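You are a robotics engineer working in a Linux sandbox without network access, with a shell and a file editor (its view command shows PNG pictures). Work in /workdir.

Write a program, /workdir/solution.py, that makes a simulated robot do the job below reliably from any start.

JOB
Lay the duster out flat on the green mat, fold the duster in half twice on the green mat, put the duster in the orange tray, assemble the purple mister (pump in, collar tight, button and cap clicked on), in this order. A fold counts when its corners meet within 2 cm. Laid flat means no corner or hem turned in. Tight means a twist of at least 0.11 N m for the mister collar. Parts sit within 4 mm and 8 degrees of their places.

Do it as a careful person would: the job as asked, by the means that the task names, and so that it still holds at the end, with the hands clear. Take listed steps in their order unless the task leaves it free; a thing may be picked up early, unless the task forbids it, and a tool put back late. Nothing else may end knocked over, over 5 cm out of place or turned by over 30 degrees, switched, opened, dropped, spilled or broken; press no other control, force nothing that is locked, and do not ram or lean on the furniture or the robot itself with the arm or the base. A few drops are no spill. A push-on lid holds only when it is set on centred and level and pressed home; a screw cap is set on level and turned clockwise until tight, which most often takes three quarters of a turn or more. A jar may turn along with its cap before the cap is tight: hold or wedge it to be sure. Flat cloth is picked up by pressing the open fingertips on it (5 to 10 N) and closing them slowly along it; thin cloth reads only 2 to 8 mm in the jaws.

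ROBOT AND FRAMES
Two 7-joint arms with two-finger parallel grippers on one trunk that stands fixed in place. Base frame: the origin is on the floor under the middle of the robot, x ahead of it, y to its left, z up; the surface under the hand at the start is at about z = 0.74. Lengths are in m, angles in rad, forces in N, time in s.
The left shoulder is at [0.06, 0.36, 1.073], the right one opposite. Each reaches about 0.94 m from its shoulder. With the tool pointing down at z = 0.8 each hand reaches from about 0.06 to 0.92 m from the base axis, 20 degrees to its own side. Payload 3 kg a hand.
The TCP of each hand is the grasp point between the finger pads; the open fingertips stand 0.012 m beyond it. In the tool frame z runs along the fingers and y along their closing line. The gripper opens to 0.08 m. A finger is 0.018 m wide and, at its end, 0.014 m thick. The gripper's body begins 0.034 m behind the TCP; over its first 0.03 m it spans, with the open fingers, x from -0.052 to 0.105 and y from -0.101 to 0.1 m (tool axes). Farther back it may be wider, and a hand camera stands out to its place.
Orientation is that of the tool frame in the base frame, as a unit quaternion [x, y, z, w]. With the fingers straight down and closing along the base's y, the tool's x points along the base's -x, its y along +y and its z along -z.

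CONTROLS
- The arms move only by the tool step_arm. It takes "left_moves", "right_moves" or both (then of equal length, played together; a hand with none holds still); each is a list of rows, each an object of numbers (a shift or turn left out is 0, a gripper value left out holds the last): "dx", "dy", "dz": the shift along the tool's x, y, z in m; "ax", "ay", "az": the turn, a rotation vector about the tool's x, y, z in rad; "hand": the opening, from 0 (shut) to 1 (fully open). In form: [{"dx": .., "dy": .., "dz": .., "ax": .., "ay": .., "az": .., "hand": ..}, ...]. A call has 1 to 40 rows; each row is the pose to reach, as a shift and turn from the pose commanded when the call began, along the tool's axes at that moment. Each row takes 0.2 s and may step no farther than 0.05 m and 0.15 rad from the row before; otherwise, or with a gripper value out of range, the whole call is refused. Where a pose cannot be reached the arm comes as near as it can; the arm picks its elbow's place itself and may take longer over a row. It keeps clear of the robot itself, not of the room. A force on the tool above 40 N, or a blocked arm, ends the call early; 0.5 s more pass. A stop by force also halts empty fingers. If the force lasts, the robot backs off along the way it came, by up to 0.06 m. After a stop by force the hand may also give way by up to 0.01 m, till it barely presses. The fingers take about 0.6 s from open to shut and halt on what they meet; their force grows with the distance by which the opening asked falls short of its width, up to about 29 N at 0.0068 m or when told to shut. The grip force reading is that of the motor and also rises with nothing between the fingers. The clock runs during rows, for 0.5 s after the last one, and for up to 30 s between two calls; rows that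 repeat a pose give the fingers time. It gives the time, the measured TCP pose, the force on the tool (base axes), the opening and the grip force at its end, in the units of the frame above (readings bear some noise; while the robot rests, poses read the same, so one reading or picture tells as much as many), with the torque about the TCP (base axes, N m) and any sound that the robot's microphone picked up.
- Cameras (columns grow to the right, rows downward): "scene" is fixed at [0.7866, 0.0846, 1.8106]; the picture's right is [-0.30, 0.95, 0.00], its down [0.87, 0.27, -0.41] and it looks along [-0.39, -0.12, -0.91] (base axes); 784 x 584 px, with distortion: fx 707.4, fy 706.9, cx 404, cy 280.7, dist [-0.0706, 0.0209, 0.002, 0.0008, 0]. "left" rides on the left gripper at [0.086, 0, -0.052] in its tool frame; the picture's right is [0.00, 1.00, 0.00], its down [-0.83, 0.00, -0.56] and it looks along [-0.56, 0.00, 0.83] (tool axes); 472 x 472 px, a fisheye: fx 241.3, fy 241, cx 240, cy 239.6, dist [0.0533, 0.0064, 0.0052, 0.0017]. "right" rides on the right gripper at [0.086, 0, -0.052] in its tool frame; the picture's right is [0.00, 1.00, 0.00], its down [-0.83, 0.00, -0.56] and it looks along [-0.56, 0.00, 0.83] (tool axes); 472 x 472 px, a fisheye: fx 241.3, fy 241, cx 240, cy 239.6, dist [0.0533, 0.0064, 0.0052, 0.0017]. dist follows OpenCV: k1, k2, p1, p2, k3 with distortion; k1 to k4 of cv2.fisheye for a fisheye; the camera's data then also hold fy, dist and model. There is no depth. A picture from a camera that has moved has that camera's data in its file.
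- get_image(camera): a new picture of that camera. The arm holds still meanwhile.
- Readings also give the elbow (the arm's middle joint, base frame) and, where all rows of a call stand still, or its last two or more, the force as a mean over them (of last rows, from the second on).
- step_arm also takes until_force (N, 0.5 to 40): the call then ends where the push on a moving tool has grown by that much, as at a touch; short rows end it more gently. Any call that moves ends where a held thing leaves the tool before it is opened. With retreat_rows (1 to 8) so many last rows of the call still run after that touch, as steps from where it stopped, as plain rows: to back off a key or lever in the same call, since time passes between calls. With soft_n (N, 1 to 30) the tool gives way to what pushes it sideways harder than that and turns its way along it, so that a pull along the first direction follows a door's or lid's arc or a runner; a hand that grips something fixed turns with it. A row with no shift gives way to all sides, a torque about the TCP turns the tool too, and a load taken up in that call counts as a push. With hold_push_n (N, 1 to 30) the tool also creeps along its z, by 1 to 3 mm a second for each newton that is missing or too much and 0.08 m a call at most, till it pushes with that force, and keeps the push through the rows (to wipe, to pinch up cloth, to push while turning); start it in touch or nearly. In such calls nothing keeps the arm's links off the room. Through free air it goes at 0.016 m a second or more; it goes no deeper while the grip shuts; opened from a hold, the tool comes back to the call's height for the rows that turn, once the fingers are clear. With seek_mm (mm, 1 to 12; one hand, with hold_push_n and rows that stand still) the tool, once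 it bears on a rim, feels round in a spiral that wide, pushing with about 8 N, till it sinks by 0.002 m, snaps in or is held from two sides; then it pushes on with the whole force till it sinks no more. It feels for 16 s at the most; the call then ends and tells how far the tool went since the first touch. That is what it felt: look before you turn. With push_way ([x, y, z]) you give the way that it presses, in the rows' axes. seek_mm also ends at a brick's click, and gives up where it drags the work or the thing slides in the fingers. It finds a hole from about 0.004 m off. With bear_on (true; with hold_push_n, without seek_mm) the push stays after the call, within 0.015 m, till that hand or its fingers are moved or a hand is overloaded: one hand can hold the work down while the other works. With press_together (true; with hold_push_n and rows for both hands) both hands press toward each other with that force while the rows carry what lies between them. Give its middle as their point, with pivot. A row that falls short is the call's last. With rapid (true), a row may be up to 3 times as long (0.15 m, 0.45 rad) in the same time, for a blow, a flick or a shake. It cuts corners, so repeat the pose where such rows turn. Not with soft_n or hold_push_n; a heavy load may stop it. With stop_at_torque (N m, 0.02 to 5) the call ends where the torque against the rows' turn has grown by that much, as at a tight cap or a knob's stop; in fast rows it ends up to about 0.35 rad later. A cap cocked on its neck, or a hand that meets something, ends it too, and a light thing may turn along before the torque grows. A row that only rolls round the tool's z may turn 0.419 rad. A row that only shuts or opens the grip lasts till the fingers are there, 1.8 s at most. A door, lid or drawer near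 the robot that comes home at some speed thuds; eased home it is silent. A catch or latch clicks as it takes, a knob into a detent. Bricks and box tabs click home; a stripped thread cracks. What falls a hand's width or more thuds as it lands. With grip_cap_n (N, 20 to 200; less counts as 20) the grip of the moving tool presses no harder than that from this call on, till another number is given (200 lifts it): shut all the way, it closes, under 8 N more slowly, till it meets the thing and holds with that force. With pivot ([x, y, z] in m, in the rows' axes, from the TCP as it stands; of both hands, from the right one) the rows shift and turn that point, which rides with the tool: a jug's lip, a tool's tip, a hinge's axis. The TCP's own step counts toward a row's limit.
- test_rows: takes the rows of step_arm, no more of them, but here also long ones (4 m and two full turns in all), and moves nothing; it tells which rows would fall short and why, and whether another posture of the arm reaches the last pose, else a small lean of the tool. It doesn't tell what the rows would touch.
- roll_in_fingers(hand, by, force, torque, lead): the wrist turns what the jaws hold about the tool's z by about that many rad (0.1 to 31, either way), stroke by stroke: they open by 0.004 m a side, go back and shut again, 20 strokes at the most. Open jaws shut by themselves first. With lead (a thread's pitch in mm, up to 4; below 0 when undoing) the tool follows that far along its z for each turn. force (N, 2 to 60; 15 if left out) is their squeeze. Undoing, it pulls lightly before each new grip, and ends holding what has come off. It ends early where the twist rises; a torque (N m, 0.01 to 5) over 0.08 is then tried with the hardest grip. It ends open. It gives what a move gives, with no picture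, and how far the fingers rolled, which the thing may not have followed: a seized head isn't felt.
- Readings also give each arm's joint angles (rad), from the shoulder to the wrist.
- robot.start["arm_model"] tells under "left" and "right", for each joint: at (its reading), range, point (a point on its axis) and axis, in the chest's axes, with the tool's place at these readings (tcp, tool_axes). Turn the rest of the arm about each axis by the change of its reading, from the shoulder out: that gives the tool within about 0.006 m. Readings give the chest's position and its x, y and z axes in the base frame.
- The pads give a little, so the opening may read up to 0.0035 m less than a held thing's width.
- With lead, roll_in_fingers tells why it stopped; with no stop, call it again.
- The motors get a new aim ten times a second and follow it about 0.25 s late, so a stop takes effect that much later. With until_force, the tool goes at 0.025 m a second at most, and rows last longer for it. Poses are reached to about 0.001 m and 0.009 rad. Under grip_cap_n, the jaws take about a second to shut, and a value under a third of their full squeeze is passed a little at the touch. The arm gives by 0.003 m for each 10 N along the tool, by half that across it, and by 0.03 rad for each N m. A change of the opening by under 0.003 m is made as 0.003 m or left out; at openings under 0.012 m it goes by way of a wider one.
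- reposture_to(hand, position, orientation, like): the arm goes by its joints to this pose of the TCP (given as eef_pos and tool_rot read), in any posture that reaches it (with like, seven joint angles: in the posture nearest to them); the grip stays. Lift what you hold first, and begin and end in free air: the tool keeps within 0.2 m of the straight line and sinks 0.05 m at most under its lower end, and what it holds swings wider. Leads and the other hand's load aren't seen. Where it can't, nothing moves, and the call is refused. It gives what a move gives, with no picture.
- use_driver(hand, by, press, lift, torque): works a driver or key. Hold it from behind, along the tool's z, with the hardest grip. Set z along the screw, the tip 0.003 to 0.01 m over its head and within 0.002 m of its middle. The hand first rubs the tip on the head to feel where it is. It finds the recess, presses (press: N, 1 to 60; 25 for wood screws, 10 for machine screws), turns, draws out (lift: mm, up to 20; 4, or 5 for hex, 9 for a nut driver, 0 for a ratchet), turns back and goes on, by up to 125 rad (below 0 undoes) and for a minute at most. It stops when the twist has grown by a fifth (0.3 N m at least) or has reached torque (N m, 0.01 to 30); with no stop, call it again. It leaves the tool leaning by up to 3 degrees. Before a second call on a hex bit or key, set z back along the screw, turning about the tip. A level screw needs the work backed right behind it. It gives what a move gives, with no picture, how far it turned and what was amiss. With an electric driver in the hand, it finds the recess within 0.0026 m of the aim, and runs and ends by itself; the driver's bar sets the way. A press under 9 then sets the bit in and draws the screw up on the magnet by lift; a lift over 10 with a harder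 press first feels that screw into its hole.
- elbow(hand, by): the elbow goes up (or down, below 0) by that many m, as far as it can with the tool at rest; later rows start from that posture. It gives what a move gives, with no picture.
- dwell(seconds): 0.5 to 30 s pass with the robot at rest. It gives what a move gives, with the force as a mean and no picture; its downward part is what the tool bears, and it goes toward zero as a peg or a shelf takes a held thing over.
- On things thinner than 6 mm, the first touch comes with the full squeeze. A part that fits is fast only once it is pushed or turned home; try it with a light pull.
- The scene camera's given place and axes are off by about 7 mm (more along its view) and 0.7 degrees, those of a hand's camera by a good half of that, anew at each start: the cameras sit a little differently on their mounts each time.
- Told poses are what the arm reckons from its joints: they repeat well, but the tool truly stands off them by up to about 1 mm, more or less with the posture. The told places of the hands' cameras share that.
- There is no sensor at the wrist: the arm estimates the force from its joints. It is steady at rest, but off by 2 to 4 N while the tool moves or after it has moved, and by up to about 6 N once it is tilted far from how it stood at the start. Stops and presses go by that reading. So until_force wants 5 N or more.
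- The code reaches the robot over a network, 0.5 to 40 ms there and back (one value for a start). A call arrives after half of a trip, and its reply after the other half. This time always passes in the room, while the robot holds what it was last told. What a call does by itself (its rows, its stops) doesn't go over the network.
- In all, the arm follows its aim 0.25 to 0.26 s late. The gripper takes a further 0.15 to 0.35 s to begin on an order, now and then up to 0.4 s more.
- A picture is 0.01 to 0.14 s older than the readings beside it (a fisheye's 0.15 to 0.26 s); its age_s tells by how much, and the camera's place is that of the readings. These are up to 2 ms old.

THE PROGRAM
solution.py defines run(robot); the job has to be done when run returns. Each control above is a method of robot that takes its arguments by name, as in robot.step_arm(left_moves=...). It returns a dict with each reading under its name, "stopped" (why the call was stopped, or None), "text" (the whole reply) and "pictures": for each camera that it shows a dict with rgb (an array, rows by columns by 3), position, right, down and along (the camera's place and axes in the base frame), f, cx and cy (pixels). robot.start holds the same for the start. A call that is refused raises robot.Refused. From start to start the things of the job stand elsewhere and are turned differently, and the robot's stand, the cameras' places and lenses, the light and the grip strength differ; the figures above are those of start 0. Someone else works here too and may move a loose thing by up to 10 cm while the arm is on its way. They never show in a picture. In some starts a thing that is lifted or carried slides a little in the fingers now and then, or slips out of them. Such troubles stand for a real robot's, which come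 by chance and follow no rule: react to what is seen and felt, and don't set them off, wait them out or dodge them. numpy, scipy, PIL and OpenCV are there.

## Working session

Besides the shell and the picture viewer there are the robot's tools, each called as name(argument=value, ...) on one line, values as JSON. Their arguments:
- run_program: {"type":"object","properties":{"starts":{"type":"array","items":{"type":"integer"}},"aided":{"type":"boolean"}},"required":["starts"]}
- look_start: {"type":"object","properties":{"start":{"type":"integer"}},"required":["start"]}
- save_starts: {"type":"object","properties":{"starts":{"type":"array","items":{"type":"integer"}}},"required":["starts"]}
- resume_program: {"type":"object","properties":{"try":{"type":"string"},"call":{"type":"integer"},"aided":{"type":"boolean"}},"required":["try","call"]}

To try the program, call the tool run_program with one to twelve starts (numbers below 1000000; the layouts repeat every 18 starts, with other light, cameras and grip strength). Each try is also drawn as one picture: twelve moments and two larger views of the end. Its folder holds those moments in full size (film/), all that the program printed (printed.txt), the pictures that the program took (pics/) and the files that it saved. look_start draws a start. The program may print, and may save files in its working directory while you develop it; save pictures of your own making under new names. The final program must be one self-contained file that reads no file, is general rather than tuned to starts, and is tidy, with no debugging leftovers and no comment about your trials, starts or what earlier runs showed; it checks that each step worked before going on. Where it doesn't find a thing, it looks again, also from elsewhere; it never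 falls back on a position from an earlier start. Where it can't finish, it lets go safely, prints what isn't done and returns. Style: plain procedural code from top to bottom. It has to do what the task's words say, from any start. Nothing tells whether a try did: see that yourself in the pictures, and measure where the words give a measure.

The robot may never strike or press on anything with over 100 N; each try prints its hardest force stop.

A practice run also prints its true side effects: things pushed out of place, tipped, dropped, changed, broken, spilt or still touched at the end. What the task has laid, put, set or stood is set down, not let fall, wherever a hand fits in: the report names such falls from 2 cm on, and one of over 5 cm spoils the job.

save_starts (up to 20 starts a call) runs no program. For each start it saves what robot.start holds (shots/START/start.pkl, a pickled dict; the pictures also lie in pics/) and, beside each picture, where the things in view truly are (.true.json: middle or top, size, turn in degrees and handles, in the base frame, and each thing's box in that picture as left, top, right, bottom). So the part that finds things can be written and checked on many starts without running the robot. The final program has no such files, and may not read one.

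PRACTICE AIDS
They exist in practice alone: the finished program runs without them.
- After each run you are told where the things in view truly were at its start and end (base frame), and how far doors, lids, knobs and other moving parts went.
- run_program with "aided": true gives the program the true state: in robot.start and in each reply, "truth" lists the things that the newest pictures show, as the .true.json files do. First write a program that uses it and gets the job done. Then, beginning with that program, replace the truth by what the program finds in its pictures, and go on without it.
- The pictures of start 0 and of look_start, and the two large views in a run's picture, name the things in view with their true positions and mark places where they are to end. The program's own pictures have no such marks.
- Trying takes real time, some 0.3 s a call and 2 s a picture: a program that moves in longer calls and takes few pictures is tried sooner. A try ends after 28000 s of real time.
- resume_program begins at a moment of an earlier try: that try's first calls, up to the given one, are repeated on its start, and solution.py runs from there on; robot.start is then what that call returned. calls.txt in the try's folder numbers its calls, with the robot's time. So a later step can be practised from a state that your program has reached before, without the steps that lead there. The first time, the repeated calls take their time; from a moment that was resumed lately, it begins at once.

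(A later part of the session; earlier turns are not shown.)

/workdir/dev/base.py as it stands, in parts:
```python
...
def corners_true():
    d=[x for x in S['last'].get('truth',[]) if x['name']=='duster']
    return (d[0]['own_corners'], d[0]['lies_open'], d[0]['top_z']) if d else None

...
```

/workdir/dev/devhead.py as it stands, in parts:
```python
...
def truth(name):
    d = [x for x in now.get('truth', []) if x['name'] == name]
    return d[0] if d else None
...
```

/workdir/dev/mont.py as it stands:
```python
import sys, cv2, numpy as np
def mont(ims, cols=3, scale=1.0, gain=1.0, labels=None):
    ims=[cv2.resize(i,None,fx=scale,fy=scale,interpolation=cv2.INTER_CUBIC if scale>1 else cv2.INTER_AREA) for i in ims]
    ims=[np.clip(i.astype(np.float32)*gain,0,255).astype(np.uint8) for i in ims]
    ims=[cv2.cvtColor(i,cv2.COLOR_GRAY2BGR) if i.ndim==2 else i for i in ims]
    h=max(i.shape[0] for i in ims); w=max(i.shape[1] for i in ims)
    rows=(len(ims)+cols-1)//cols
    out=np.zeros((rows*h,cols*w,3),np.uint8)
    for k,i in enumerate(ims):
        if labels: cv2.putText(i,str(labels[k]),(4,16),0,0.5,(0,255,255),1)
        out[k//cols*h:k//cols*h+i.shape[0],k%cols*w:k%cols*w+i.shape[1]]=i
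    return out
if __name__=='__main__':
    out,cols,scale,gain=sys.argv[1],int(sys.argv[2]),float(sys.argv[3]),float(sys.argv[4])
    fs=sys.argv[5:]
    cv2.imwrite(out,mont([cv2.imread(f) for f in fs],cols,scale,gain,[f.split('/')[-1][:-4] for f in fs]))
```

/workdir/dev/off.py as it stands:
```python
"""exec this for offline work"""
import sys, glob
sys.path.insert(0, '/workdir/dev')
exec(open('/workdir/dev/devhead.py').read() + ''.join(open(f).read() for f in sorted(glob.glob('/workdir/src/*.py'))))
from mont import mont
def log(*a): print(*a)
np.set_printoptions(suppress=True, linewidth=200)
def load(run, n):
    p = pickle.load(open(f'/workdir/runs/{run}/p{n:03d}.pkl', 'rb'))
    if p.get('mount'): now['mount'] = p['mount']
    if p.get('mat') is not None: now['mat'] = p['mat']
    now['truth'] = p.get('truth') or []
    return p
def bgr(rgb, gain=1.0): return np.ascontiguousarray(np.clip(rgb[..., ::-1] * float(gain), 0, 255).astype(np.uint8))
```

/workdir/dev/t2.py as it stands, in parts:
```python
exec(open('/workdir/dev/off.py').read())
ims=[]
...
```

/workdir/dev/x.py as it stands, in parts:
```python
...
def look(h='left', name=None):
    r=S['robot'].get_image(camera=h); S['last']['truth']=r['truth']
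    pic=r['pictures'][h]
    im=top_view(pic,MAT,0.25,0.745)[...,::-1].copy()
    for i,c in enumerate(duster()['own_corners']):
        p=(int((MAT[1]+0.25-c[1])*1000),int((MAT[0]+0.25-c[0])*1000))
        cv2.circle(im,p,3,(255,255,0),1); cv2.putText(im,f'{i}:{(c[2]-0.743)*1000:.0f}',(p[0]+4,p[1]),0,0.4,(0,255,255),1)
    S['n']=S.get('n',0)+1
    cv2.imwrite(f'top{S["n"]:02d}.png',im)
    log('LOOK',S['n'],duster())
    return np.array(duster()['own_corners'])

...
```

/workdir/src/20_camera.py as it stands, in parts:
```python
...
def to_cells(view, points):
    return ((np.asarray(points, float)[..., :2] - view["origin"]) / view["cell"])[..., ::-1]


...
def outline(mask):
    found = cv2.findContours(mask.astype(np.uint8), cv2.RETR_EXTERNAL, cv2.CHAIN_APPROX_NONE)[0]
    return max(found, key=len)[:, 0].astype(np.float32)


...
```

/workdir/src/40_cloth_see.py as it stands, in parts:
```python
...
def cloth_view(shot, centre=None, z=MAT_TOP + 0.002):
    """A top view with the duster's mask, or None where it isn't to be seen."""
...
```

run_program(starts=[2,4,6,9,11,13,15,16,17], aided=true)

```text
start 2: the program crashed; ended at 80 s after 47 calls; force stops 0; side effects: duster is still touched; picture: runs/008_start2/film.png
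truly, at the start (base frame, m): duster middle [0.567, 0.147, 0.767], its own corners [[0.52, 0.11, 0.744], [0.502, 0.176, 0.754], [0.664, 0.186, 0.744], [0.619, 0.108, 0.744]], 21% lying open; green mat top [0.575, 0.118, 0.743], turned 90.0 degrees; duster tray top [0.727, -0.222, 0.744], turned -92.0 degrees; mister pump middle [0.509, -0.285, 0.817], turned -90.0 degrees; mister collar middle [0.417, -0.316, 0.757], turned -159.0 degrees; spray button middle [0.37, -0.204, 0.748], turned 92.0 degrees; mister cap middle [0.373, -0.128, 0.754], turned 116.0 degrees; salt pot middle [0.505, -0.375, 0.767], turned 90.0 degrees; turmeric pot middle [0.425, -0.375, 0.767], turned 90.0 degrees; coriander pot middle [0.585, -0.375, 0.767], turned 90.0 degrees; mister bottle middle [0.49, -0.138, 0.81], turned -90.0 degrees; blue tape gun middle [0.568, 0.384, 0.769], turned 0.0 degrees; pepper pot middle [0.505, -0.457, 0.767], turned 90.0 degrees; cardamom pot middle [0.425, -0.457, 0.767], turned 90.0 degrees; chilli pot middle [0.585, -0.457, 0.767], turned 90.0 degrees; mister board middle [0.475, -0.2, 0.786], turned -90.0 degrees
truly, at the end (base frame, m): duster middle [0.559, -0.069, 0.954], its own corners [[0.543, -0.01, 1.118], [0.576, -0.026, 0.895], [0.601, -0.072, 0.775], [0.539, -0.021, 0.866]], 10% lying open; green mat top [0.575, 0.118, 0.743], turned 90.0 degrees; duster tray top [0.727, -0.222, 0.744], turned -92.0 degrees; mister pump middle [0.509, -0.285, 0.817], turned -90.0 degrees; mister collar middle [0.417, -0.316, 0.757], turned -159.0 degrees; spray button middle [0.37, -0.204, 0.748], turned 92.0 degrees; mister cap middle [0.373, -0.128, 0.754], turned 116.0 degrees; turmeric pot middle [0.425, -0.375, 0.767], turned 90.0 degrees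; mister bottle middle [0.49, -0.138, 0.81], turned -90.0 degrees; salt pot middle [0.505, -0.375, 0.767], turned 90.0 degrees; cardamom pot middle [0.425, -0.457, 0.767], turned 90.0 degrees; mister board middle [0.475, -0.2, 0.786], turned -90.0 degrees; pepper pot middle [0.505, -0.457, 0.767], turned 90.0 degrees; coriander pot middle [0.585, -0.375, 0.767], turned 90.0 degrees; chilli pot middle [0.585, -0.457, 0.767], turned 90.0 degrees; cumin pot middle [0.665, -0.375, 0.767], turned 90.0 degrees
truly, parts that move: brown carton back bottom flap turns from 90 (shut) to 0 (open) degrees: 0 at the start, 0 to 0 on the way, 0 at the end; brown carton right bottom flap turns from 90 (shut) to 0 (open) degrees: -0 at the start, -0 to -0 on the way, -0 at the end; brown carton back wall turns from 90 (shut) to 0 (open) degrees: 178 at the start, 178 to 178 on the way, 178 at the end; brown carton right wall turns from 90 (shut) to 0 (open) degrees: 2 at the start, 2 to 2 on the way, 2 at the end; brown carton front bottom flap turns from 90 (shut) to 0 (open) degrees: 0 at the start, 0 to 0 on the way, 0 at the end; brown carton back top flap turns from 90 (shut) to 0 (open) degrees: 0 at the start, 0 to 0 on the way, 0 at the end; brown carton left bottom flap turns from 90 (shut) to 0 (open) degrees: 0 at the start, 0 to 0 on the way, 0 at the end
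Traceback (most recent call last):
  File "solution.py", line 524, in run
    move('left',*arc)
    ~~~~^^^^^^^^^^^^^
  File "solution.py", line 182, in move
    return follow({hand: list(goals)}, widths={hand: width}, **options)
  File "solution.py", line 176, in follow
    if order("step_arm", **rows, **options)["stopped"]:
       ~~~~~^^^^^^^^^^^^^^^^^^^^^^^^^^^^^^^
  File "solution.py", line 135, in order
    reply = getattr(now["robot"], control)(**arguments)
Refused: row 1 steps farther than a row can; nothing moved

start 4: the program ran to its end; ended at 108 s after 60 calls; force stops 0; side effects: none; picture: runs/008_start4/film.png
truly, at the start (base frame, m): duster middle [0.556, 0.173, 0.759], its own corners [[0.519, 0.115, 0.744], [0.468, 0.176, 0.766], [0.619, 0.248, 0.744], [0.623, 0.082, 0.744]], 27% lying open; green mat top [0.525, 0.168, 0.743], turned 90.0 degrees; duster tray top [0.637, -0.164, 0.744], turned -96.0 degrees; mister pump middle [0.459, -0.235, 0.817], turned -90.0 degrees; mister collar middle [0.393, -0.263, 0.758], turned -137.0 degrees; spray button middle [0.385, -0.188, 0.756], turned -134.0 degrees; mister cap middle [0.359, -0.114, 0.762], turned -37.0 degrees; coriander pot middle [0.535, -0.325, 0.767], turned 90.0 degrees; cumin pot middle [0.615, -0.325, 0.767], turned 90.0 degrees; spice spoon middle [0.686, -0.33, 0.779], turned -90.0 degrees; salt pot middle [0.455, -0.325, 0.767], turned 90.0 degrees; chilli pot middle [0.535, -0.407, 0.767], turned 90.0 degrees; spice spoon middle [0.686, -0.4, 0.779], turned -90.0 degrees; pepper pot middle [0.455, -0.407, 0.767], turned 90.0 degrees; turmeric pot middle [0.375, -0.325, 0.767], turned 90.0 degrees; spoon rest middle [0.685, -0.365, 0.753], turned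 -90.0 degrees
truly, at the end (base frame, m): duster middle [0.39, 0.318, 0.758], its own corners [[0.406, 0.152, 0.747], [0.457, 0.347, 0.768], [0.409, 0.321, 0.769], [0.449, 0.266, 0.757]], 24% lying open; green mat top [0.525, 0.168, 0.743], turned 90.0 degrees; duster tray top [0.637, -0.164, 0.744], turned -96.0 degrees; mister pump middle [0.459, -0.235, 0.817], turned -90.0 degrees; mister collar middle [0.393, -0.263, 0.758], turned -137.0 degrees; spray button middle [0.385, -0.188, 0.756], turned -134.0 degrees; mister cap middle [0.358, -0.118, 0.762], turned -98.0 degrees; turmeric pot middle [0.375, -0.325, 0.767], turned 90.0 degrees; mister bottle middle [0.44, -0.088, 0.81], turned -90.0 degrees; salt pot middle [0.455, -0.325, 0.767], turned 90.0 degrees; mister board middle [0.425, -0.15, 0.786], turned -90.0 degrees; coriander pot middle [0.535, -0.325, 0.767], turned 90.0 degrees; cardamom pot middle [0.375, -0.407, 0.767], turned 90.0 degrees; pepper pot middle [0.455, -0.407, 0.767], turned 90.0 degrees; chilli pot middle [0.535, -0.407, 0.767], turned 90.0 degrees; cumin pot middle [0.615, -0.325, 0.767], turned 90.0 degrees
truly, parts that move: brown carton back bottom flap turns from 90 (shut) to 0 (open) degrees: 0 at the start, 0 to 0 on the way, 0 at the end; brown carton right bottom flap turns from 90 (shut) to 0 (open) degrees: -0 at the start, -0 to -0 on the way, -0 at the end; brown carton back wall turns from 90 (shut) to 0 (open) degrees: 178 at the start, 178 to 178 on the way, 178 at the end; brown carton right wall turns from 90 (shut) to 0 (open) degrees: 2 at the start, 2 to 2 on the way, 2 at the end; brown carton back top flap turns from 90 (shut) to 0 (open) degrees: 0 at the start, 0 to 0 on the way, 0 at the end; brown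 carton right top flap turns from 90 (shut) to 0 (open) degrees: -0 at the start, -0 to -0 on the way, -0 at the end; brown carton front bottom flap turns from 90 (shut) to 0 (open) degrees: 0 at the start, 0 to 0 on the way, 0 at the end

start 6: the program ran to its end; ended at 111 s after 60 calls; force stops 0; side effects: none; picture: runs/008_start6/film.png
truly, at the start (base frame, m): duster middle [0.496, 0.126, 0.764], its own corners [[0.473, 0.079, 0.744], [0.434, 0.136, 0.754], [0.575, 0.151, 0.744], [0.564, 0.084, 0.745]], 19% lying open; green mat top [0.475, 0.068, 0.743], turned 90.0 degrees; duster tray top [0.623, -0.262, 0.744], turned -93.0 degrees; mister pump middle [0.409, -0.335, 0.817], turned -90.0 degrees; mister collar middle [0.35, -0.326, 0.76], turned -174.0 degrees; spray button middle [0.4, -0.274, 0.756], turned 136.0 degrees; mister cap middle [0.334, -0.216, 0.762], turned 87.0 degrees; coriander pot middle [0.485, -0.425, 0.767], turned 90.0 degrees; cumin pot middle [0.565, -0.425, 0.767], turned 90.0 degrees; salt pot middle [0.405, -0.425, 0.767], turned 90.0 degrees; spice spoon middle [0.636, -0.43, 0.779], turned -90.0 degrees; chilli pot middle [0.485, -0.507, 0.767], turned 90.0 degrees; pepper pot middle [0.405, -0.507, 0.767], turned 90.0 degrees; spice spoon middle [0.636, -0.5, 0.779], turned -90.0 degrees; turmeric pot middle [0.325, -0.425, 0.767], turned 90.0 degrees; mister bottle middle [0.39, -0.188, 0.81], turned -90.0 degrees
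truly, at the end (base frame, m): duster middle [0.379, 0.225, 0.757], its own corners [[0.357, 0.184, 0.764], [0.427, 0.187, 0.744], [0.372, 0.13, 0.744], [0.415, 0.203, 0.773]], 19% lying open; green mat top [0.475, 0.068, 0.743], turned 90.0 degrees; duster tray top [0.623, -0.262, 0.744], turned -93.0 degrees; mister pump middle [0.409, -0.335, 0.817], turned -90.0 degrees; mister collar middle [0.35, -0.326, 0.76], turned -174.0 degrees; spray button middle [0.4, -0.274, 0.756], turned 136.0 degrees; mister cap middle [0.334, -0.216, 0.762], turned 87.0 degrees; salt pot middle [0.405, -0.425, 0.767], turned 90.0 degrees; mister bottle middle [0.39, -0.188, 0.81], turned -90.0 degrees; turmeric pot middle [0.325, -0.425, 0.767], turned 90.0 degrees; coriander pot middle [0.485, -0.425, 0.767], turned 90.0 degrees; mister board middle [0.375, -0.25, 0.786], turned -90.0 degrees; pepper pot middle [0.405, -0.507, 0.767], turned 90.0 degrees; cardamom pot middle [0.325, -0.507, 0.767], turned 90.0 degrees; chilli pot middle [0.485, -0.507, 0.767], turned 90.0 degrees; cumin pot middle [0.565, -0.425, 0.767], turned 90.0 degrees
truly, parts that move: brown carton back wall turns from 90 (shut) to 0 (open) degrees: 178 at the start, 178 to 178 on the way, 178 at the end; brown carton back bottom flap turns from 90 (shut) to 0 (open) degrees: 0 at the start, 0 to 0 on the way, 0 at the end; brown carton right wall turns from 90 (shut) to 0 (open) degrees: 2 at the start, 2 to 2 on the way, 2 at the end; brown carton right bottom flap turns from 90 (shut) to 0 (open) degrees: -0 at the start, -0 to -0 on the way, -0 at the end; brown carton back top flap turns from 90 (shut) to 0 (open) degrees: 0 at the start, 0 to 0 on the way, 0 at the end; brown carton right top flap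 turns from 90 (shut) to 0 (open) degrees: -0 at the start, -0 to -0 on the way, -0 at the end

start 9: the program ran to its end; ended at 101 s after 60 calls; force stops 0; side effects: none; picture: runs/008_start9/film.png
truly, at the start (base frame, m): duster middle [0.632, 0.084, 0.76], its own corners [[0.596, 0.028, 0.744], [0.551, 0.072, 0.774], [0.686, 0.109, 0.744], [0.741, 0.04, 0.744]], 24% lying open; green mat top [0.625, 0.118, 0.743], turned 90.0 degrees; duster tray top [0.766, -0.209, 0.744], turned -81.0 degrees; mister pump middle [0.559, -0.285, 0.817], turned -90.0 degrees; mister collar middle [0.422, -0.099, 0.752], turned 136.0 degrees; spray button middle [0.459, -0.221, 0.756], turned 178.0 degrees; mister cap middle [0.508, -0.305, 0.762], turned -110.0 degrees; salt pot middle [0.555, -0.375, 0.767], turned 90.0 degrees; turmeric pot middle [0.475, -0.375, 0.767], turned 90.0 degrees; coriander pot middle [0.635, -0.375, 0.767], turned 90.0 degrees; pepper pot middle [0.555, -0.457, 0.767], turned 90.0 degrees; cardamom pot middle [0.475, -0.457, 0.767], turned 90.0 degrees; mister bottle middle [0.54, -0.138, 0.81], turned -90.0 degrees; chilli pot middle [0.635, -0.457, 0.767], turned 90.0 degrees; mister board middle [0.525, -0.2, 0.786], turned -90.0 degrees; cumin pot middle [0.715, -0.375, 0.767], turned 90.0 degrees
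truly, at the end (base frame, m): duster middle [0.501, 0.217, 0.759], its own corners [[0.491, 0.24, 0.744], [0.477, 0.346, 0.746], [0.514, 0.277, 0.744], [0.522, 0.05, 0.744]], 29% lying open; green mat top [0.625, 0.118, 0.743], turned 90.0 degrees; duster tray top [0.766, -0.209, 0.744], turned -81.0 degrees; mister pump middle [0.559, -0.285, 0.817], turned -90.0 degrees; mister collar middle [0.422, -0.099, 0.752], turned 136.0 degrees; spray button middle [0.459, -0.221, 0.756], turned 178.0 degrees; mister cap middle [0.508, -0.305, 0.762], turned 167.0 degrees; turmeric pot middle [0.475, -0.375, 0.767], turned 90.0 degrees; mister bottle middle [0.54, -0.138, 0.81], turned -90.0 degrees; salt pot middle [0.555, -0.375, 0.767], turned 90.0 degrees; cardamom pot middle [0.475, -0.457, 0.767], turned 90.0 degrees; mister board middle [0.525, -0.2, 0.786], turned -90.0 degrees; pepper pot middle [0.555, -0.457, 0.767], turned 90.0 degrees; coriander pot middle [0.635, -0.375, 0.767], turned 90.0 degrees; blue tape gun middle [0.618, 0.384, 0.769], turned 0.0 degrees; chilli pot middle [0.635, -0.457, 0.767], turned 90.0 degrees
truly, parts that move: brown carton back bottom flap turns from 90 (shut) to 0 (open) degrees: 0 at the start, 0 to 0 on the way, 0 at the end; brown carton right bottom flap turns from 90 (shut) to 0 (open) degrees: -0 at the start, -0 to -0 on the way, -0 at the end; brown carton back wall turns from 90 (shut) to 0 (open) degrees: 178 at the start, 178 to 178 on the way, 178 at the end; brown carton right wall turns from 90 (shut) to 0 (open) degrees: 2 at the start, 2 to 2 on the way, 2 at the end; brown carton front bottom flap turns from 90 (shut) to 0 (open) degrees: 0 at the start, 0 to 0 on the way, 0 at the end; brown carton left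 bottom flap turns from 90 (shut) to 0 (open) degrees: 0 at the start, 0 to 0 on the way, 0 at the end; brown carton back top flap turns from 90 (shut) to 0 (open) degrees: 0 at the start, 0 to 0 on the way, 0 at the end; brown carton right top flap turns from 90 (shut) to 0 (open) degrees: -0 at the start, -0 to -0 on the way, -0 at the end

start 11: the program crashed; ended at 57 s after 37 calls; force stops 0; side effects: duster is still touched; picture: runs/008_start11/film.png
truly, at the start (base frame, m): duster middle [0.647, 0.026, 0.759], its own corners [[0.61, -0.032, 0.744], [0.566, 0.022, 0.771], [0.719, 0.072, 0.744], [0.733, -0.04, 0.748]], 26% lying open; green mat top [0.625, 0.068, 0.743], turned 90.0 degrees; duster tray top [0.736, -0.254, 0.744], turned -91.0 degrees; mister pump middle [0.559, -0.335, 0.817], turned -90.0 degrees; mister collar middle [0.589, -0.248, 0.76], turned 13.0 degrees; spray button middle [0.418, -0.172, 0.748], turned -174.0 degrees; mister cap middle [0.508, -0.373, 0.757], turned -98.0 degrees; turmeric pot middle [0.475, -0.425, 0.767], turned 90.0 degrees; mister bottle middle [0.54, -0.188, 0.81], turned -90.0 degrees; salt pot middle [0.555, -0.425, 0.767], turned 90.0 degrees; mister board middle [0.525, -0.25, 0.786], turned -90.0 degrees; cardamom pot middle [0.475, -0.507, 0.767], turned 90.0 degrees; coriander pot middle [0.635, -0.425, 0.767], turned 90.0 degrees; pepper pot middle [0.555, -0.507, 0.767], turned 90.0 degrees; chilli pot middle [0.635, -0.507, 0.767], turned 90.0 degrees; cumin pot middle [0.715, -0.425, 0.767], turned 90.0 degrees
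truly, at the end (base frame, m): duster middle [0.602, -0.111, 0.966], its own corners [[0.604, -0.09, 1.109], [0.658, -0.102, 0.887], [0.615, -0.163, 0.775], [0.556, -0.048, 0.939]], 11% lying open; green mat top [0.625, 0.068, 0.743], turned 90.0 degrees; duster tray top [0.736, -0.254, 0.744], turned -91.0 degrees; mister pump middle [0.559, -0.335, 0.817], turned -90.0 degrees; mister collar middle [0.589, -0.248, 0.76], turned 13.0 degrees; spray button middle [0.418, -0.172, 0.748], turned -174.0 degrees; mister cap middle [0.508, -0.373, 0.757], turned -98.0 degrees; turmeric pot middle [0.475, -0.425, 0.767], turned 90.0 degrees; mister bottle middle [0.54, -0.188, 0.81], turned -90.0 degrees; salt pot middle [0.555, -0.425, 0.767], turned 90.0 degrees; cardamom pot middle [0.475, -0.507, 0.767], turned 90.0 degrees; mister board middle [0.525, -0.25, 0.786], turned -90.0 degrees; pepper pot middle [0.555, -0.507, 0.767], turned 90.0 degrees; coriander pot middle [0.635, -0.425, 0.767], turned 90.0 degrees; chilli pot middle [0.635, -0.507, 0.767], turned 90.0 degrees; orange tray middle [0.736, -0.254, 0.757], turned -91.0 degrees
truly, parts that move: brown carton back bottom flap turns from 90 (shut) to 0 (open) degrees: 0 at the start, 0 to 0 on the way, 0 at the end; brown carton right bottom flap turns from 90 (shut) to 0 (open) degrees: -0 at the start, -0 to -0 on the way, -0 at the end; brown carton back wall turns from 90 (shut) to 0 (open) degrees: 178 at the start, 178 to 178 on the way, 178 at the end; brown carton right wall turns from 90 (shut) to 0 (open) degrees: 2 at the start, 2 to 2 on the way, 2 at the end; brown carton front bottom flap turns from 90 (shut) to 0 (open) degrees: 0 at the start, 0 to 0 on the way, 0 at the end; brown carton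 left bottom flap turns from 90 (shut) to 0 (open) degrees: 0 at the start, 0 to 0 on the way, 0 at the end; brown carton back top flap turns from 90 (shut) to 0 (open) degrees: 0 at the start, 0 to 0 on the way, 0 at the end
Traceback (most recent call last):
  File "solution.py", line 524, in run
    move('left',*arc)
    ~~~~^^^^^^^^^^^^^
  File "solution.py", line 182, in move
    return follow({hand: list(goals)}, widths={hand: width}, **options)
  File "solution.py", line 176, in follow
    if order("step_arm", **rows, **options)["stopped"]:
       ~~~~~^^^^^^^^^^^^^^^^^^^^^^^^^^^^^^^
  File "solution.py", line 135, in order
    reply = getattr(now["robot"], control)(**arguments)
Refused: row 1 steps farther than a row can; nothing moved

start 13: the program crashed; ended at 60 s after 37 calls; force stops 0; side effects: duster is still touched; picture: runs/008_start13/film.png
truly, at the start (base frame, m): duster middle [0.596, 0.2, 0.763], its own corners [[0.551, 0.163, 0.744], [0.524, 0.226, 0.766], [0.673, 0.2, 0.744], [0.639, 0.179, 0.745]], 19% lying open; green mat top [0.575, 0.218, 0.743], turned 90.0 degrees; duster tray top [0.701, -0.115, 0.744], turned -99.0 degrees; mister pump middle [0.509, -0.185, 0.817], turned -90.0 degrees; mister collar middle [0.384, -0.057, 0.752], turned -127.0 degrees; spray button middle [0.562, -0.187, 0.748], turned 91.0 degrees; mister cap middle [0.363, -0.181, 0.754], turned 67.0 degrees; spice spoon middle [0.736, -0.28, 0.779], turned -90.0 degrees; cumin pot middle [0.665, -0.275, 0.767], turned 90.0 degrees; coriander pot middle [0.585, -0.275, 0.767], turned 90.0 degrees; spice spoon middle [0.736, -0.35, 0.779], turned -90.0 degrees; chilli pot middle [0.585, -0.357, 0.767], turned 90.0 degrees;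 orange tray middle [0.701, -0.115, 0.757], turned -99.0 degrees; spoon rest middle [0.735, -0.315, 0.753], turned -90.0 degrees; salt pot middle [0.505, -0.275, 0.767], turned 90.0 degrees; pepper pot middle [0.505, -0.357, 0.767], turned 90.0 degrees
truly, at the end (base frame, m): duster middle [0.553, 0.053, 1.011], its own corners [[0.56, 0.005, 0.844], [0.605, -0.006, 0.978], [0.529, 0.068, 1.051], [0.515, 0.09, 0.904]], 12% lying open; green mat top [0.575, 0.218, 0.743], turned 90.0 degrees; duster tray top [0.701, -0.115, 0.744], turned -99.0 degrees; mister pump middle [0.509, -0.185, 0.817], turned -90.0 degrees; mister collar middle [0.384, -0.057, 0.752], turned -127.0 degrees; spray button middle [0.562, -0.187, 0.748], turned 91.0 degrees; mister cap middle [0.363, -0.181, 0.754], turned 67.0 degrees; turmeric pot middle [0.425, -0.275, 0.767], turned 90.0 degrees; mister bottle middle [0.49, -0.038, 0.81], turned -90.0 degrees; salt pot middle [0.505, -0.275, 0.767], turned 90.0 degrees; cardamom pot middle [0.425, -0.357, 0.767], turned 90.0 degrees; mister board middle [0.475, -0.1, 0.786], turned -90.0 degrees; pepper pot middle [0.505, -0.357, 0.767], turned 90.0 degrees; coriander pot middle [0.585, -0.275, 0.767], turned 90.0 degrees; chilli pot middle [0.585, -0.357, 0.767], turned 90.0 degrees; cumin pot middle [0.665, -0.275, 0.767], turned 90.0 degrees
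truly, parts that move: brown carton back bottom flap turns from 90 (shut) to 0 (open) degrees: 0 at the start, 0 to 0 on the way, 0 at the end; brown carton right bottom flap turns from 90 (shut) to 0 (open) degrees: -0 at the start, -0 to -0 on the way, -0 at the end; brown carton back wall turns from 90 (shut) to 0 (open) degrees: 178 at the start, 178 to 178 on the way, 178 at the end; brown carton right wall turns from 90 (shut) to 0 (open) degrees: 2 at the start, 2 to 2 on the way, 2 at the end; brown carton front bottom flap turns from 90 (shut) to 0 (open) degrees: 0 at the start, 0 to 0 on the way, 0 at the end; brown carton back top flap turns from 90 (shut) to 0 (open) degrees: 0 at the start, 0 to 0 on the way, 0 at the end; brown carton left bottom flap turns from 90 (shut) to 0 (open) degrees: 0 at the start, 0 to 0 on the way, 0 at the end
Traceback (most recent call last):
  File "solution.py", line 524, in run
    move('left',*arc)
    ~~~~^^^^^^^^^^^^^
  File "solution.py", line 182, in move
    return follow({hand: list(goals)}, widths={hand: width}, **options)
  File "solution.py", line 176, in follow
    if order("step_arm", **rows, **options)["stopped"]:
       ~~~~~^^^^^^^^^^^^^^^^^^^^^^^^^^^^^^^
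  File "solution.py", line 135, in order
    reply = getattr(now["robot"], control)(**arguments)
Refused: row 1 steps farther than a row can; nothing moved

start 15: the program ran to its end; ended at 105 s after 60 calls; force stops 1, the hardest at 40 N; side effects: none; picture: runs/008_start15/film.png
truly, at the start (base frame, m): duster middle [0.579, -0.021, 0.759], its own corners [[0.546, -0.074, 0.744], [0.495, -0.019, 0.761], [0.651, 0.032, 0.744], [0.644, -0.108, 0.744]], 25% lying open; green mat top [0.575, 0.018, 0.743], turned 90.0 degrees; duster tray top [0.685, -0.3, 0.744], turned -90.0 degrees; mister pump middle [0.509, -0.385, 0.817], turned -90.0 degrees; mister collar middle [0.417, -0.22, 0.76], turned 165.0 degrees; spray button middle [0.57, -0.351, 0.748], turned 91.0 degrees; mister cap middle [0.388, -0.427, 0.755], turned -100.0 degrees; turmeric pot middle [0.425, -0.475, 0.767], turned 90.0 degrees; blue tape gun middle [0.569, 0.283, 0.769], turned 0.0 degrees; salt pot middle [0.505, -0.475, 0.767], turned 90.0 degrees; cardamom pot middle [0.425, -0.557, 0.767], turned 90.0 degrees; pepper pot middle [0.505, -0.557, 0.767], turned 90.0 degrees; mister bottle middle [0.49, -0.238, 0.81], turned -90.0 degrees; coriander pot middle [0.585, -0.475, 0.767], turned 90.0 degrees; mister board middle [0.475, -0.3, 0.786], turned -90.0 degrees; chilli pot middle [0.585, -0.557, 0.767], turned 90.0 degrees
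truly, at the end (base frame, m): duster middle [0.461, 0.219, 0.759], its own corners [[0.429, 0.173, 0.747], [0.53, 0.173, 0.744], [0.503, 0.211, 0.744], [0.5, 0.169, 0.779]], 14% lying open; green mat top [0.575, 0.018, 0.743], turned 90.0 degrees; duster tray top [0.685, -0.3, 0.744], turned -90.0 degrees; mister pump middle [0.509, -0.385, 0.817], turned -90.0 degrees; mister collar middle [0.417, -0.22, 0.76], turned 165.0 degrees; spray button middle [0.57, -0.351, 0.748], turned 91.0 degrees; mister cap middle [0.388, -0.427, 0.755], turned -100.0 degrees; turmeric pot middle [0.425, -0.475, 0.767], turned 90.0 degrees; mister bottle middle [0.49, -0.238, 0.81], turned -90.0 degrees; salt pot middle [0.505, -0.475, 0.767], turned 90.0 degrees; cardamom pot middle [0.425, -0.557, 0.767], turned 90.0 degrees; mister board middle [0.475, -0.3, 0.786], turned -90.0 degrees; pepper pot middle [0.505, -0.557, 0.767], turned 90.0 degrees; coriander pot middle [0.585, -0.475, 0.767], turned 90.0 degrees; blue tape gun middle [0.577, 0.283, 0.769], turned -3.0 degrees; chilli pot middle [0.585, -0.557, 0.767], turned 90.0 degrees
truly, parts that move: brown carton back bottom flap turns from 90 (shut) to 0 (open) degrees: 0 at the start, 0 to 0 on the way, 0 at the end; brown carton right bottom flap turns from 90 (shut) to 0 (open) degrees: -0 at the start, -0 to -0 on the way, -0 at the end; brown carton back wall turns from 90 (shut) to 0 (open) degrees: 178 at the start, 178 to 178 on the way, 178 at the end; brown carton right wall turns from 90 (shut) to 0 (open) degrees: 2 at the start, 2 to 2 on the way, 2 at the end; brown carton front bottom flap turns from 90 (shut) to 0 (open) degrees: 0 at the start, 0 to 0 on the way, 0 at the end; brown carton left bottom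 flap turns from 90 (shut) to 0 (open) degrees: 0 at the start, 0 to 0 on the way, 0 at the end; brown carton back top flap turns from 90 (shut) to 0 (open) degrees: 0 at the start, 0 to 0 on the way, 0 at the end

start 16: the program crashed; ended at 66 s after 38 calls; force stops 0; side effects: duster is still touched; picture: runs/008_start16/film.png
truly, at the start (base frame, m): duster middle [0.579, 0.065, 0.761], its own corners [[0.538, 0.029, 0.744], [0.507, 0.091, 0.759], [0.672, 0.127, 0.747], [0.667, 0.027, 0.744]], 26% lying open; green mat top [0.525, 0.118, 0.743], turned 90.0 degrees; duster tray top [0.657, -0.213, 0.744], turned -86.0 degrees; mister pump middle [0.459, -0.285, 0.817], turned -90.0 degrees; mister collar middle [0.359, -0.169, 0.76], turned -74.0 degrees; spray button middle [0.411, -0.23, 0.756], turned -62.0 degrees; mister cap middle [0.356, -0.332, 0.755], turned -98.0 degrees; mister bottle middle [0.44, -0.138, 0.81], turned -90.0 degrees; salt pot middle [0.455, -0.375, 0.767], turned 90.0 degrees; coriander pot middle [0.535, -0.375, 0.767], turned 90.0 degrees; mister board middle [0.425, -0.2, 0.786], turned -90.0 degrees; turmeric pot middle [0.375, -0.375, 0.767], turned 90.0 degrees; cumin pot middle [0.615, -0.375, 0.767], turned 90.0 degrees; pepper pot middle [0.455, -0.457, 0.767], turned 90.0 degrees; chilli pot middle [0.535, -0.457, 0.767], turned 90.0 degrees; cardamom pot middle [0.375, -0.457, 0.767], turned 90.0 degrees
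truly, at the end (base frame, m): duster middle [0.434, 0.279, 0.756], its own corners [[0.494, 0.143, 0.744], [0.412, 0.201, 0.752], [0.395, 0.269, 0.759], [0.367, 0.266, 0.757]], 24% lying open; green mat top [0.525, 0.118, 0.743], turned 90.0 degrees; duster tray top [0.657, -0.213, 0.744], turned -86.0 degrees; mister pump middle [0.459, -0.285, 0.817], turned -90.0 degrees; mister collar middle [0.359, -0.169, 0.76], turned -74.0 degrees; spray button middle [0.411, -0.23, 0.756], turned -62.0 degrees; mister cap middle [0.356, -0.332, 0.755], turned -98.0 degrees; blue tape gun middle [0.518, 0.384, 0.769], turned 0.0 degrees; brown carton right bottom flap middle [0.4, 0.54, 0.744], turned to -0.0 degrees (shut 90.0, open 0.0); brown carton right wall middle [0.485, 0.54, 0.744], turned to 2.0 degrees (shut 90.0, open 0.0); brown carton back bottom flap middle [0.396, 0.57, 0.751], turned to 0.0 degrees (shut 90.0, open 0.0); brown carton back wall middle [0.485, 0.57, 0.751], turned to 178.0 degrees (shut 90.0, open 0.0); brown carton right top flap middle [0.57, 0.54, 0.744], turned to -0.0 degrees (shut 90.0, open 0.0); turmeric pot middle [0.375, -0.375, 0.767], turned 90.0 degrees; mister bottle middle [0.44, -0.138, 0.81], turned -90.0 degrees; salt pot middle [0.455, -0.375, 0.767], turned 90.0 degrees
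truly, parts that move: brown carton back bottom flap turns from 90 (shut) to 0 (open) degrees: 0 at the start, 0 to 0 on the way, 0 at the end; brown carton right bottom flap turns from 90 (shut) to 0 (open) degrees: -0 at the start, -0 to -0 on the way, -0 at the end; brown carton back wall turns from 90 (shut) to 0 (open) degrees: 178 at the start, 178 to 178 on the way, 178 at the end; brown carton right wall turns from 90 (shut) to 0 (open) degrees: 2 at the start, 2 to 2 on the way, 2 at the end; brown carton back top flap turns from 90 (shut) to 0 (open) degrees: 0 at the start, 0 to 0 on the way, 0 at the end; brown carton right top flap turns from 90 (shut) to 0 (open) degrees: -0 at the start, -0 to -0 on the way, -0 at the end; brown carton front bottom flap turns from 90 (shut) to 0 (open) degrees: 0 at the start, 0 to 0 on the way, 0 at the end
Traceback (most recent call last):
  File "solution.py", line 526, in run
    move('left',pose(end,0.86,yaw2))
    ~~~~^^^^^^^^^^^^^^^^^^^^^^^^^^^^
  File "solution.py", line 182, in move
    return follow({hand: list(goals)}, widths={hand: width}, **options)
  File "solution.py", line 176, in follow
    if order("step_arm", **rows, **options)["stopped"]:
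       ~~~~~^^^^^^^^^^^^^^^^^^^^^^^^^^^^^^^
  File "solution.py", line 135, in order
    reply = getattr(now["robot"], control)(**arguments)
Refused: row 1 steps farther than a row can; nothing moved

start 17: the program crashed; ended at 56 s after 36 calls; force stops 0; side effects: duster is still touched; picture: runs/008_start17/film.png
truly, at the start (base frame, m): duster middle [0.712, 0.16, 0.763], its own corners [[0.653, 0.123, 0.744], [0.639, 0.204, 0.752], [0.807, 0.166, 0.744], [0.764, 0.104, 0.744]], 25% lying open; green mat top [0.675, 0.168, 0.743], turned 90.0 degrees; duster tray top [0.814, -0.162, 0.744], turned -84.0 degrees; mister pump middle [0.609, -0.235, 0.817], turned -90.0 degrees; mister collar middle [0.52, -0.088, 0.76], turned 137.0 degrees; spray button middle [0.464, -0.234, 0.748], turned 146.0 degrees; mister cap middle [0.551, -0.206, 0.762], turned -91.0 degrees; mister bottle middle [0.59, -0.088, 0.81], turned -90.0 degrees; salt pot middle [0.605, -0.325, 0.767], turned 90.0 degrees; turmeric pot middle [0.525, -0.325, 0.767], turned 90.0 degrees; blue tape gun middle [0.668, 0.434, 0.769], turned 0.0 degrees; coriander pot middle [0.685, -0.325, 0.767], turned 90.0 degrees; mister board middle [0.575, -0.15, 0.786], turned -90.0 degrees; pepper pot middle [0.605, -0.407, 0.767], turned 90.0 degrees; cardamom pot middle [0.525, -0.407, 0.767], turned 90.0 degrees; chilli pot middle [0.685, -0.407, 0.767], turned 90.0 degrees
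truly, at the end (base frame, m): duster middle [0.657, -0.023, 0.962], its own corners [[0.64, -0.091, 0.79], [0.613, -0.023, 0.857], [0.619, 0.044, 1.081], [0.629, 0.02, 0.917]], 14% lying open; green mat top [0.675, 0.168, 0.743], turned 90.0 degrees; duster tray top [0.814, -0.162, 0.744], turned -84.0 degrees; mister pump middle [0.609, -0.235, 0.817], turned -90.0 degrees; mister collar middle [0.52, -0.088, 0.76], turned 137.0 degrees; spray button middle [0.464, -0.234, 0.748], turned 146.0 degrees; mister cap middle [0.551, -0.206, 0.762], turned -91.0 degrees; turmeric pot middle [0.525, -0.325, 0.767], turned 90.0 degrees; mister bottle middle [0.59, -0.088, 0.81], turned -90.0 degrees; cardamom pot middle [0.525, -0.407, 0.767], turned 90.0 degrees; salt pot middle [0.605, -0.325, 0.767], turned 90.0 degrees; mister board middle [0.575, -0.15, 0.786], turned -90.0 degrees; pepper pot middle [0.605, -0.407, 0.767], turned 90.0 degrees; coriander pot middle [0.685, -0.325, 0.767], turned 90.0 degrees; orange tray middle [0.814, -0.162, 0.757], turned -84.0 degrees
truly, parts that move: brown carton back bottom flap turns from 90 (shut) to 0 (open) degrees: 0 at the start, 0 to 0 on the way, 0 at the end; brown carton right bottom flap turns from 90 (shut) to 0 (open) degrees: -0 at the start, -0 to -0 on the way, -0 at the end; brown carton back wall turns from 90 (shut) to 0 (open) degrees: 178 at the start, 178 to 178 on the way, 178 at the end; brown carton right wall turns from 90 (shut) to 0 (open) degrees: 2 at the start, 2 to 2 on the way, 2 at the end; brown carton front bottom flap turns from 90 (shut) to 0 (open) degrees: 0 at the start, 0 to 0 on the way, 0 at the end; brown carton left bottom flap turns from 90 (shut) to 0 (open) degrees: 0 at the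 start, 0 to 0 on the way, 0 at the end
Traceback (most recent call last):
  File "solution.py", line 524, in run
    move('left',*arc)
    ~~~~^^^^^^^^^^^^^
  File "solution.py", line 182, in move
    return follow({hand: list(goals)}, widths={hand: width}, **options)
  File "solution.py", line 176, in follow
    if order("step_arm", **rows, **options)["stopped"]:
       ~~~~~^^^^^^^^^^^^^^^^^^^^^^^^^^^^^^^
  File "solution.py", line 135, in order
    reply = getattr(now["robot"], control)(**arguments)
Refused: row 1 steps farther than a row can; nothing moved
```

```bash
cd /workdir; grep -h "^mat" runs/008_*/log.txt | cut -c1-175; echo; grep -h "|" runs/008_*/log.txt | sed 's/.*\(^#[0-9]*\).*n\([0-9]*\) .* \([LR] \[.*\]\) F.*|/\1 \3|/' | cut -c1-330 | grep -v "changed by as much" | head -14; echo; grep -A14 "^PASS 1" runs/008_start9/log.txt | cut -c1-200
```

```text
mat [ 0.6252  0.0676 -0.0056  0.1939] mounts [-0.001   0.0011 -0.0004  0.0056 -0.001  -0.0002] [ 0.0032 -0.0021  0.0001  0.0023  0.0102 -0.0129] points [143, 196, 103, 177, 14
mat [ 0.575   0.2172 -0.0053  0.1941] mounts [ 0.0034 -0.0028 -0.0015  0.0035  0.0018 -0.0011] [ 0.0041  0.0022  0.0007  0.0074  0.0018 -0.0055] points [140, 198, 113, 183, 14
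mat [ 0.5744  0.0181 -0.004   0.1936] mounts [-0.0008  0.0017  0.0074  0.0095 -0.0016 -0.0022] [-0.001   0.0001 -0.0023  0.004   0.0013 -0.0059] points [141, 200, 104, 180, 14
mat [ 0.5248  0.1174 -0.002   0.1939] mounts [-0.0012 -0.0076  0.0015  0.0031  0.0011  0.0034] [ 0.0039  0.0026  0.0005  0.0047  0.0038 -0.0049] points [140, 200, 104, 181, 14
mat [ 0.6743  0.1681 -0.0007  0.1942] mounts [ 0.0007  0.0004  0.0007  0.0073  0.0008 -0.0049] [0.0041 0.004  0.0056 0.0018 0.002  0.0059] points [134, 198, 108, 198, 148, 163
mat [ 0.5746  0.1181 -0.0062  0.1936] mounts [-0.0016  0.0014 -0.0072 -0.004  -0.0008  0.0049] [ 0.0057 -0.0015 -0.0005  0.0055  0.0003 -0.0166] points [141, 199, 107, 180, 15
mat [ 0.525   0.1681 -0.0009  0.194 ] mounts [-0.0012  0.0034 -0.0012 -0.0008  0.0019 -0.0054] [ 0.0007  0.0018 -0.0074  0.0023  0.0062  0.0006] points [150, 200, 105, 179, 14
mat [ 0.475   0.0678 -0.0009  0.1945] mounts [ 0.0022  0.0001  0.0045  0.002  -0.0004 -0.0047] [-0.0002 -0.0002 -0.0024  0.0072  0.0056  0.0033] points [144, 200, 103, 180, 14
mat [ 0.6244  0.1187 -0.0017  0.1936] mounts [-0.003   0.0019  0.0045  0.0035 -0.003  -0.0057] [-0.0015 -0.0014  0.0056 -0.0041 -0.0011 -0.0065] points [140, 200, 109, 177, 14

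#36 L [0.6018, -0.0979, 1.1383] [-4.45, -0.01, -0.0]| left hand out of reach, approached as far as the arm can: row 1 (row 1: joint 7 at its end (1 is at the shoulder); short by 0.002 m and 0.279 rad)
#36 L [0.5524, 0.053, 1.1392] [-4.0, 0.0, 0.0]| left hand out of reach, approached as far as the arm can: row 2 (row 2: joint 7 at its end (1 is at the shoulder); short by 0.002 m and 0.192 rad)
#52 L [0.5041, 0.2379, 0.7983] [-2.48, -0.0, -0.0]| stops so far: 1, the hardest at 40 N stopped in row 2 (left hand): the force on the tool passed its limit at 40 N (the readings are from after the stop); the commanded pose is now the measured one
#53 L [0.5042, 0.2378, 0.7982] [-2.48, 0.0, -0.0]| stops so far: 1, the hardest at 40 N
#54 L [0.5046, 0.2382, 0.7982] [-2.48, 0.0, -0.0]| stops so far: 1, the hardest at 40 N
#55 L [0.554, -0.1469, 1.1392] [-2.83, -0.01, 0.01]| stops so far: 1, the hardest at 40 N
#56 L [0.4448, 0.1962, 0.7692] [-2.84, 0.0, -0.0]| stops so far: 1, the hardest at 40 N
#57 L [0.4428, 0.1961, 0.7703] [-2.84, 0.0, -0.0]| stops so far: 1, the hardest at 40 N
#58 L [0.4469, 0.1908, 0.8553] [-2.84, 0.0, -0.0]| stops so far: 1, the hardest at 40 N
#59 L [0.6335, 0.0194, 1.0585] [0.0, -0.0, 0.4]| stops so far: 1, the hardest at 40 N
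#37 L [0.3966, 0.2927, 0.7728] [1.43, 0.0, -0.01]| left hand out of reach, approached as far as the arm can: row 2 (row 2: joint 7 at its end (1 is at the shoulder); short by 0.002 m and 0.157 rad)
#35 L [0.649, 0.0002, 1.1332] [-4.24, 0.01, -0.0]| left hand out of reach, approached as far as the arm can: row 1 (row 1: joint 7 at its end (1 is at the shoulder); short by 0.003 m and 0.122 rad)
#46 L [0.5519, -0.047, 1.1386] [-4.25, -0.0, 0.0]| left hand out of reach, approached as far as the arm can: row 1 (row 1: joint 7 at its end (1 is at the shoulder); short by 0.001 m and 0.14 rad)

PASS 1 variant 0 {'at': array([ 0.57186471, -0.01984236]), 'inward': array([-0.36613793,  0.93056059]), 'share': 0.3012842833995819} -1.1959409696267849 0.3058788714048517 {'name': 'duster', 'centre':
#40 t=60.6 (2s)  n7  L [0.5615, 0.0065, 0.8198] [-1.2, -0.0, 0.0] F[1.1, -0.4, -0.4] w0.0296 
#41 t=61.5 (2s)  n2  L [0.5627, 0.0063, 0.7624] [-1.2, 0.0, -0.01] F[0.8, 0.0, 0.4] w0.0296 
#42 t=62.7 (2s)  n1 {'until_force': 5} L [0.5624, 0.0066, 0.7568] [-1.2, 0.0, -0.01] F[0.6, 0.2, 1.1] w0.0296 | stopped in row 1 (left hand): the force on the tool changed by as much as was asked; the
#43 t=63.4 (2s)  n1  L [0.5622, 0.0065, 0.7565] [-1.2, -0.0, -0.0] F[1.9, 1.4, 4.1] w0.0296 
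#44 t=68.9 (12s)  n1  L [0.562, 0.0057, 0.7566] [-1.19, -0.0, 0.0] F[-0.2, 1.0, 5.1] w0.0029 
#45 t=71.7 (8s)  n11  L [0.6026, -0.0479, 1.1384] [0.31, 0.0, 0.0] F[1.0, -0.5, 0.2] w0.0029 
HANG 0.0029 {'name': 'duster', 'centre': [0.596, -0.069, 0.966], 'corners': [[0.524, -0.065, 0.872], [0.605, -0.136, 0.795], [0.675, -0.102, 0.859], [0.606, -0.002, 0.895]], 'top_z': 1.139, 'own_corne
#46 t=74.2 (7s)  n10  L [0.4942, 0.2935, 0.7656] [0.3, -0.01, 0.0] F[-0.3, 0.2, 5.1] w0.0029 
#47 t=76.7 (6s)  n1  L [0.4945, 0.2943, 0.7658] [0.3, -0.01, 0.0] F[0.4, 1.0, 0.0] w0.0494 
#48 t=77.6 (2s)  n2  L [0.4949, 0.2912, 0.8577] [0.31, 0.01, -0.0] F[1.2, 0.2, -0.9] w0.0494 
#49 t=80.2 (2s)  n9  L [0.6838, 0.1196, 1.0587] [-0.0, -0.01, 0.38] F[0.7, 0.1, 0.5] w0.0795 
#50 image left -> p015
PASS 2 variant 0 {'at': array([0.51786471, 0.05015764]), 'inward': array([0.28165069, 0.95951701]), 'share': 0.2874002158641815} -1.8563103378014667 0.3058788714048535 {'name': 'duster', 'centre': [0.
#51 t=83.3 (2s)  n9  L [0.5263, 0.0763, 0.8209] [-1.86, -0.01, -0.0] F[0.6, -0.1, 0.5] w0.0302 
```

```bash
cd /workdir; cat > dev/tops.py <<'EOF'
exec(open('/workdir/dev/off.py').read())
def draw_top(p, half=0.24):
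    v=cloth_view(p)
    if v is None: return np.zeros((480,480,3),np.uint8)
    im=bgr(v['rgb'],200/np.percentile(v['rgb'][v['mask']],97))
    cv2.polylines(im,[outline(v['mask']).astype(np.int32)],True,(255,255,255),1)
    if 'draw_extra' in globals(): draw_extra(im,v)
    d=truth('duster')
    im=np.ascontiguousarray(im[::-1,::-1]); n=im.shape[0]-1
    if d:
        for i,c in enumerate(d['own_corners']):
            q=tuple(int(n-x) for x in to_cells(v,c)); cv2.circle(im,q,4,(255,255,0),-1); cv2.putText(im,f'{i}:{(c[2]-0.743)*1000:.0f}',(q[0]+5,q[1]),0,0.6,(0,255,255),2)
    k=int(290-half*1000)
    return im[k:-k,k:-k].copy()
if __name__=='__main__':
    ims=[];lab=[]
    for a in sys.argv[3:]:
        run,ns=a.split(':')
        for n in ns.split(','):
            if os.path.exists(f'/workdir/runs/{run}/p{int(n):03d}.pkl'): ims.append(draw_top(load(run,int(n)))); lab.append(f'{run[9:]}:{n}')
    cv2.imwrite('/workdir/v/a.png',mont(ims,int(sys.argv[1]),float(sys.argv[2]),1,lab))
EOF
python3 dev/tops.py 4 0.72 008_start{6,9,15,4}:13,14,15,16 008_start2:13,14
```

```text
(no output)
```

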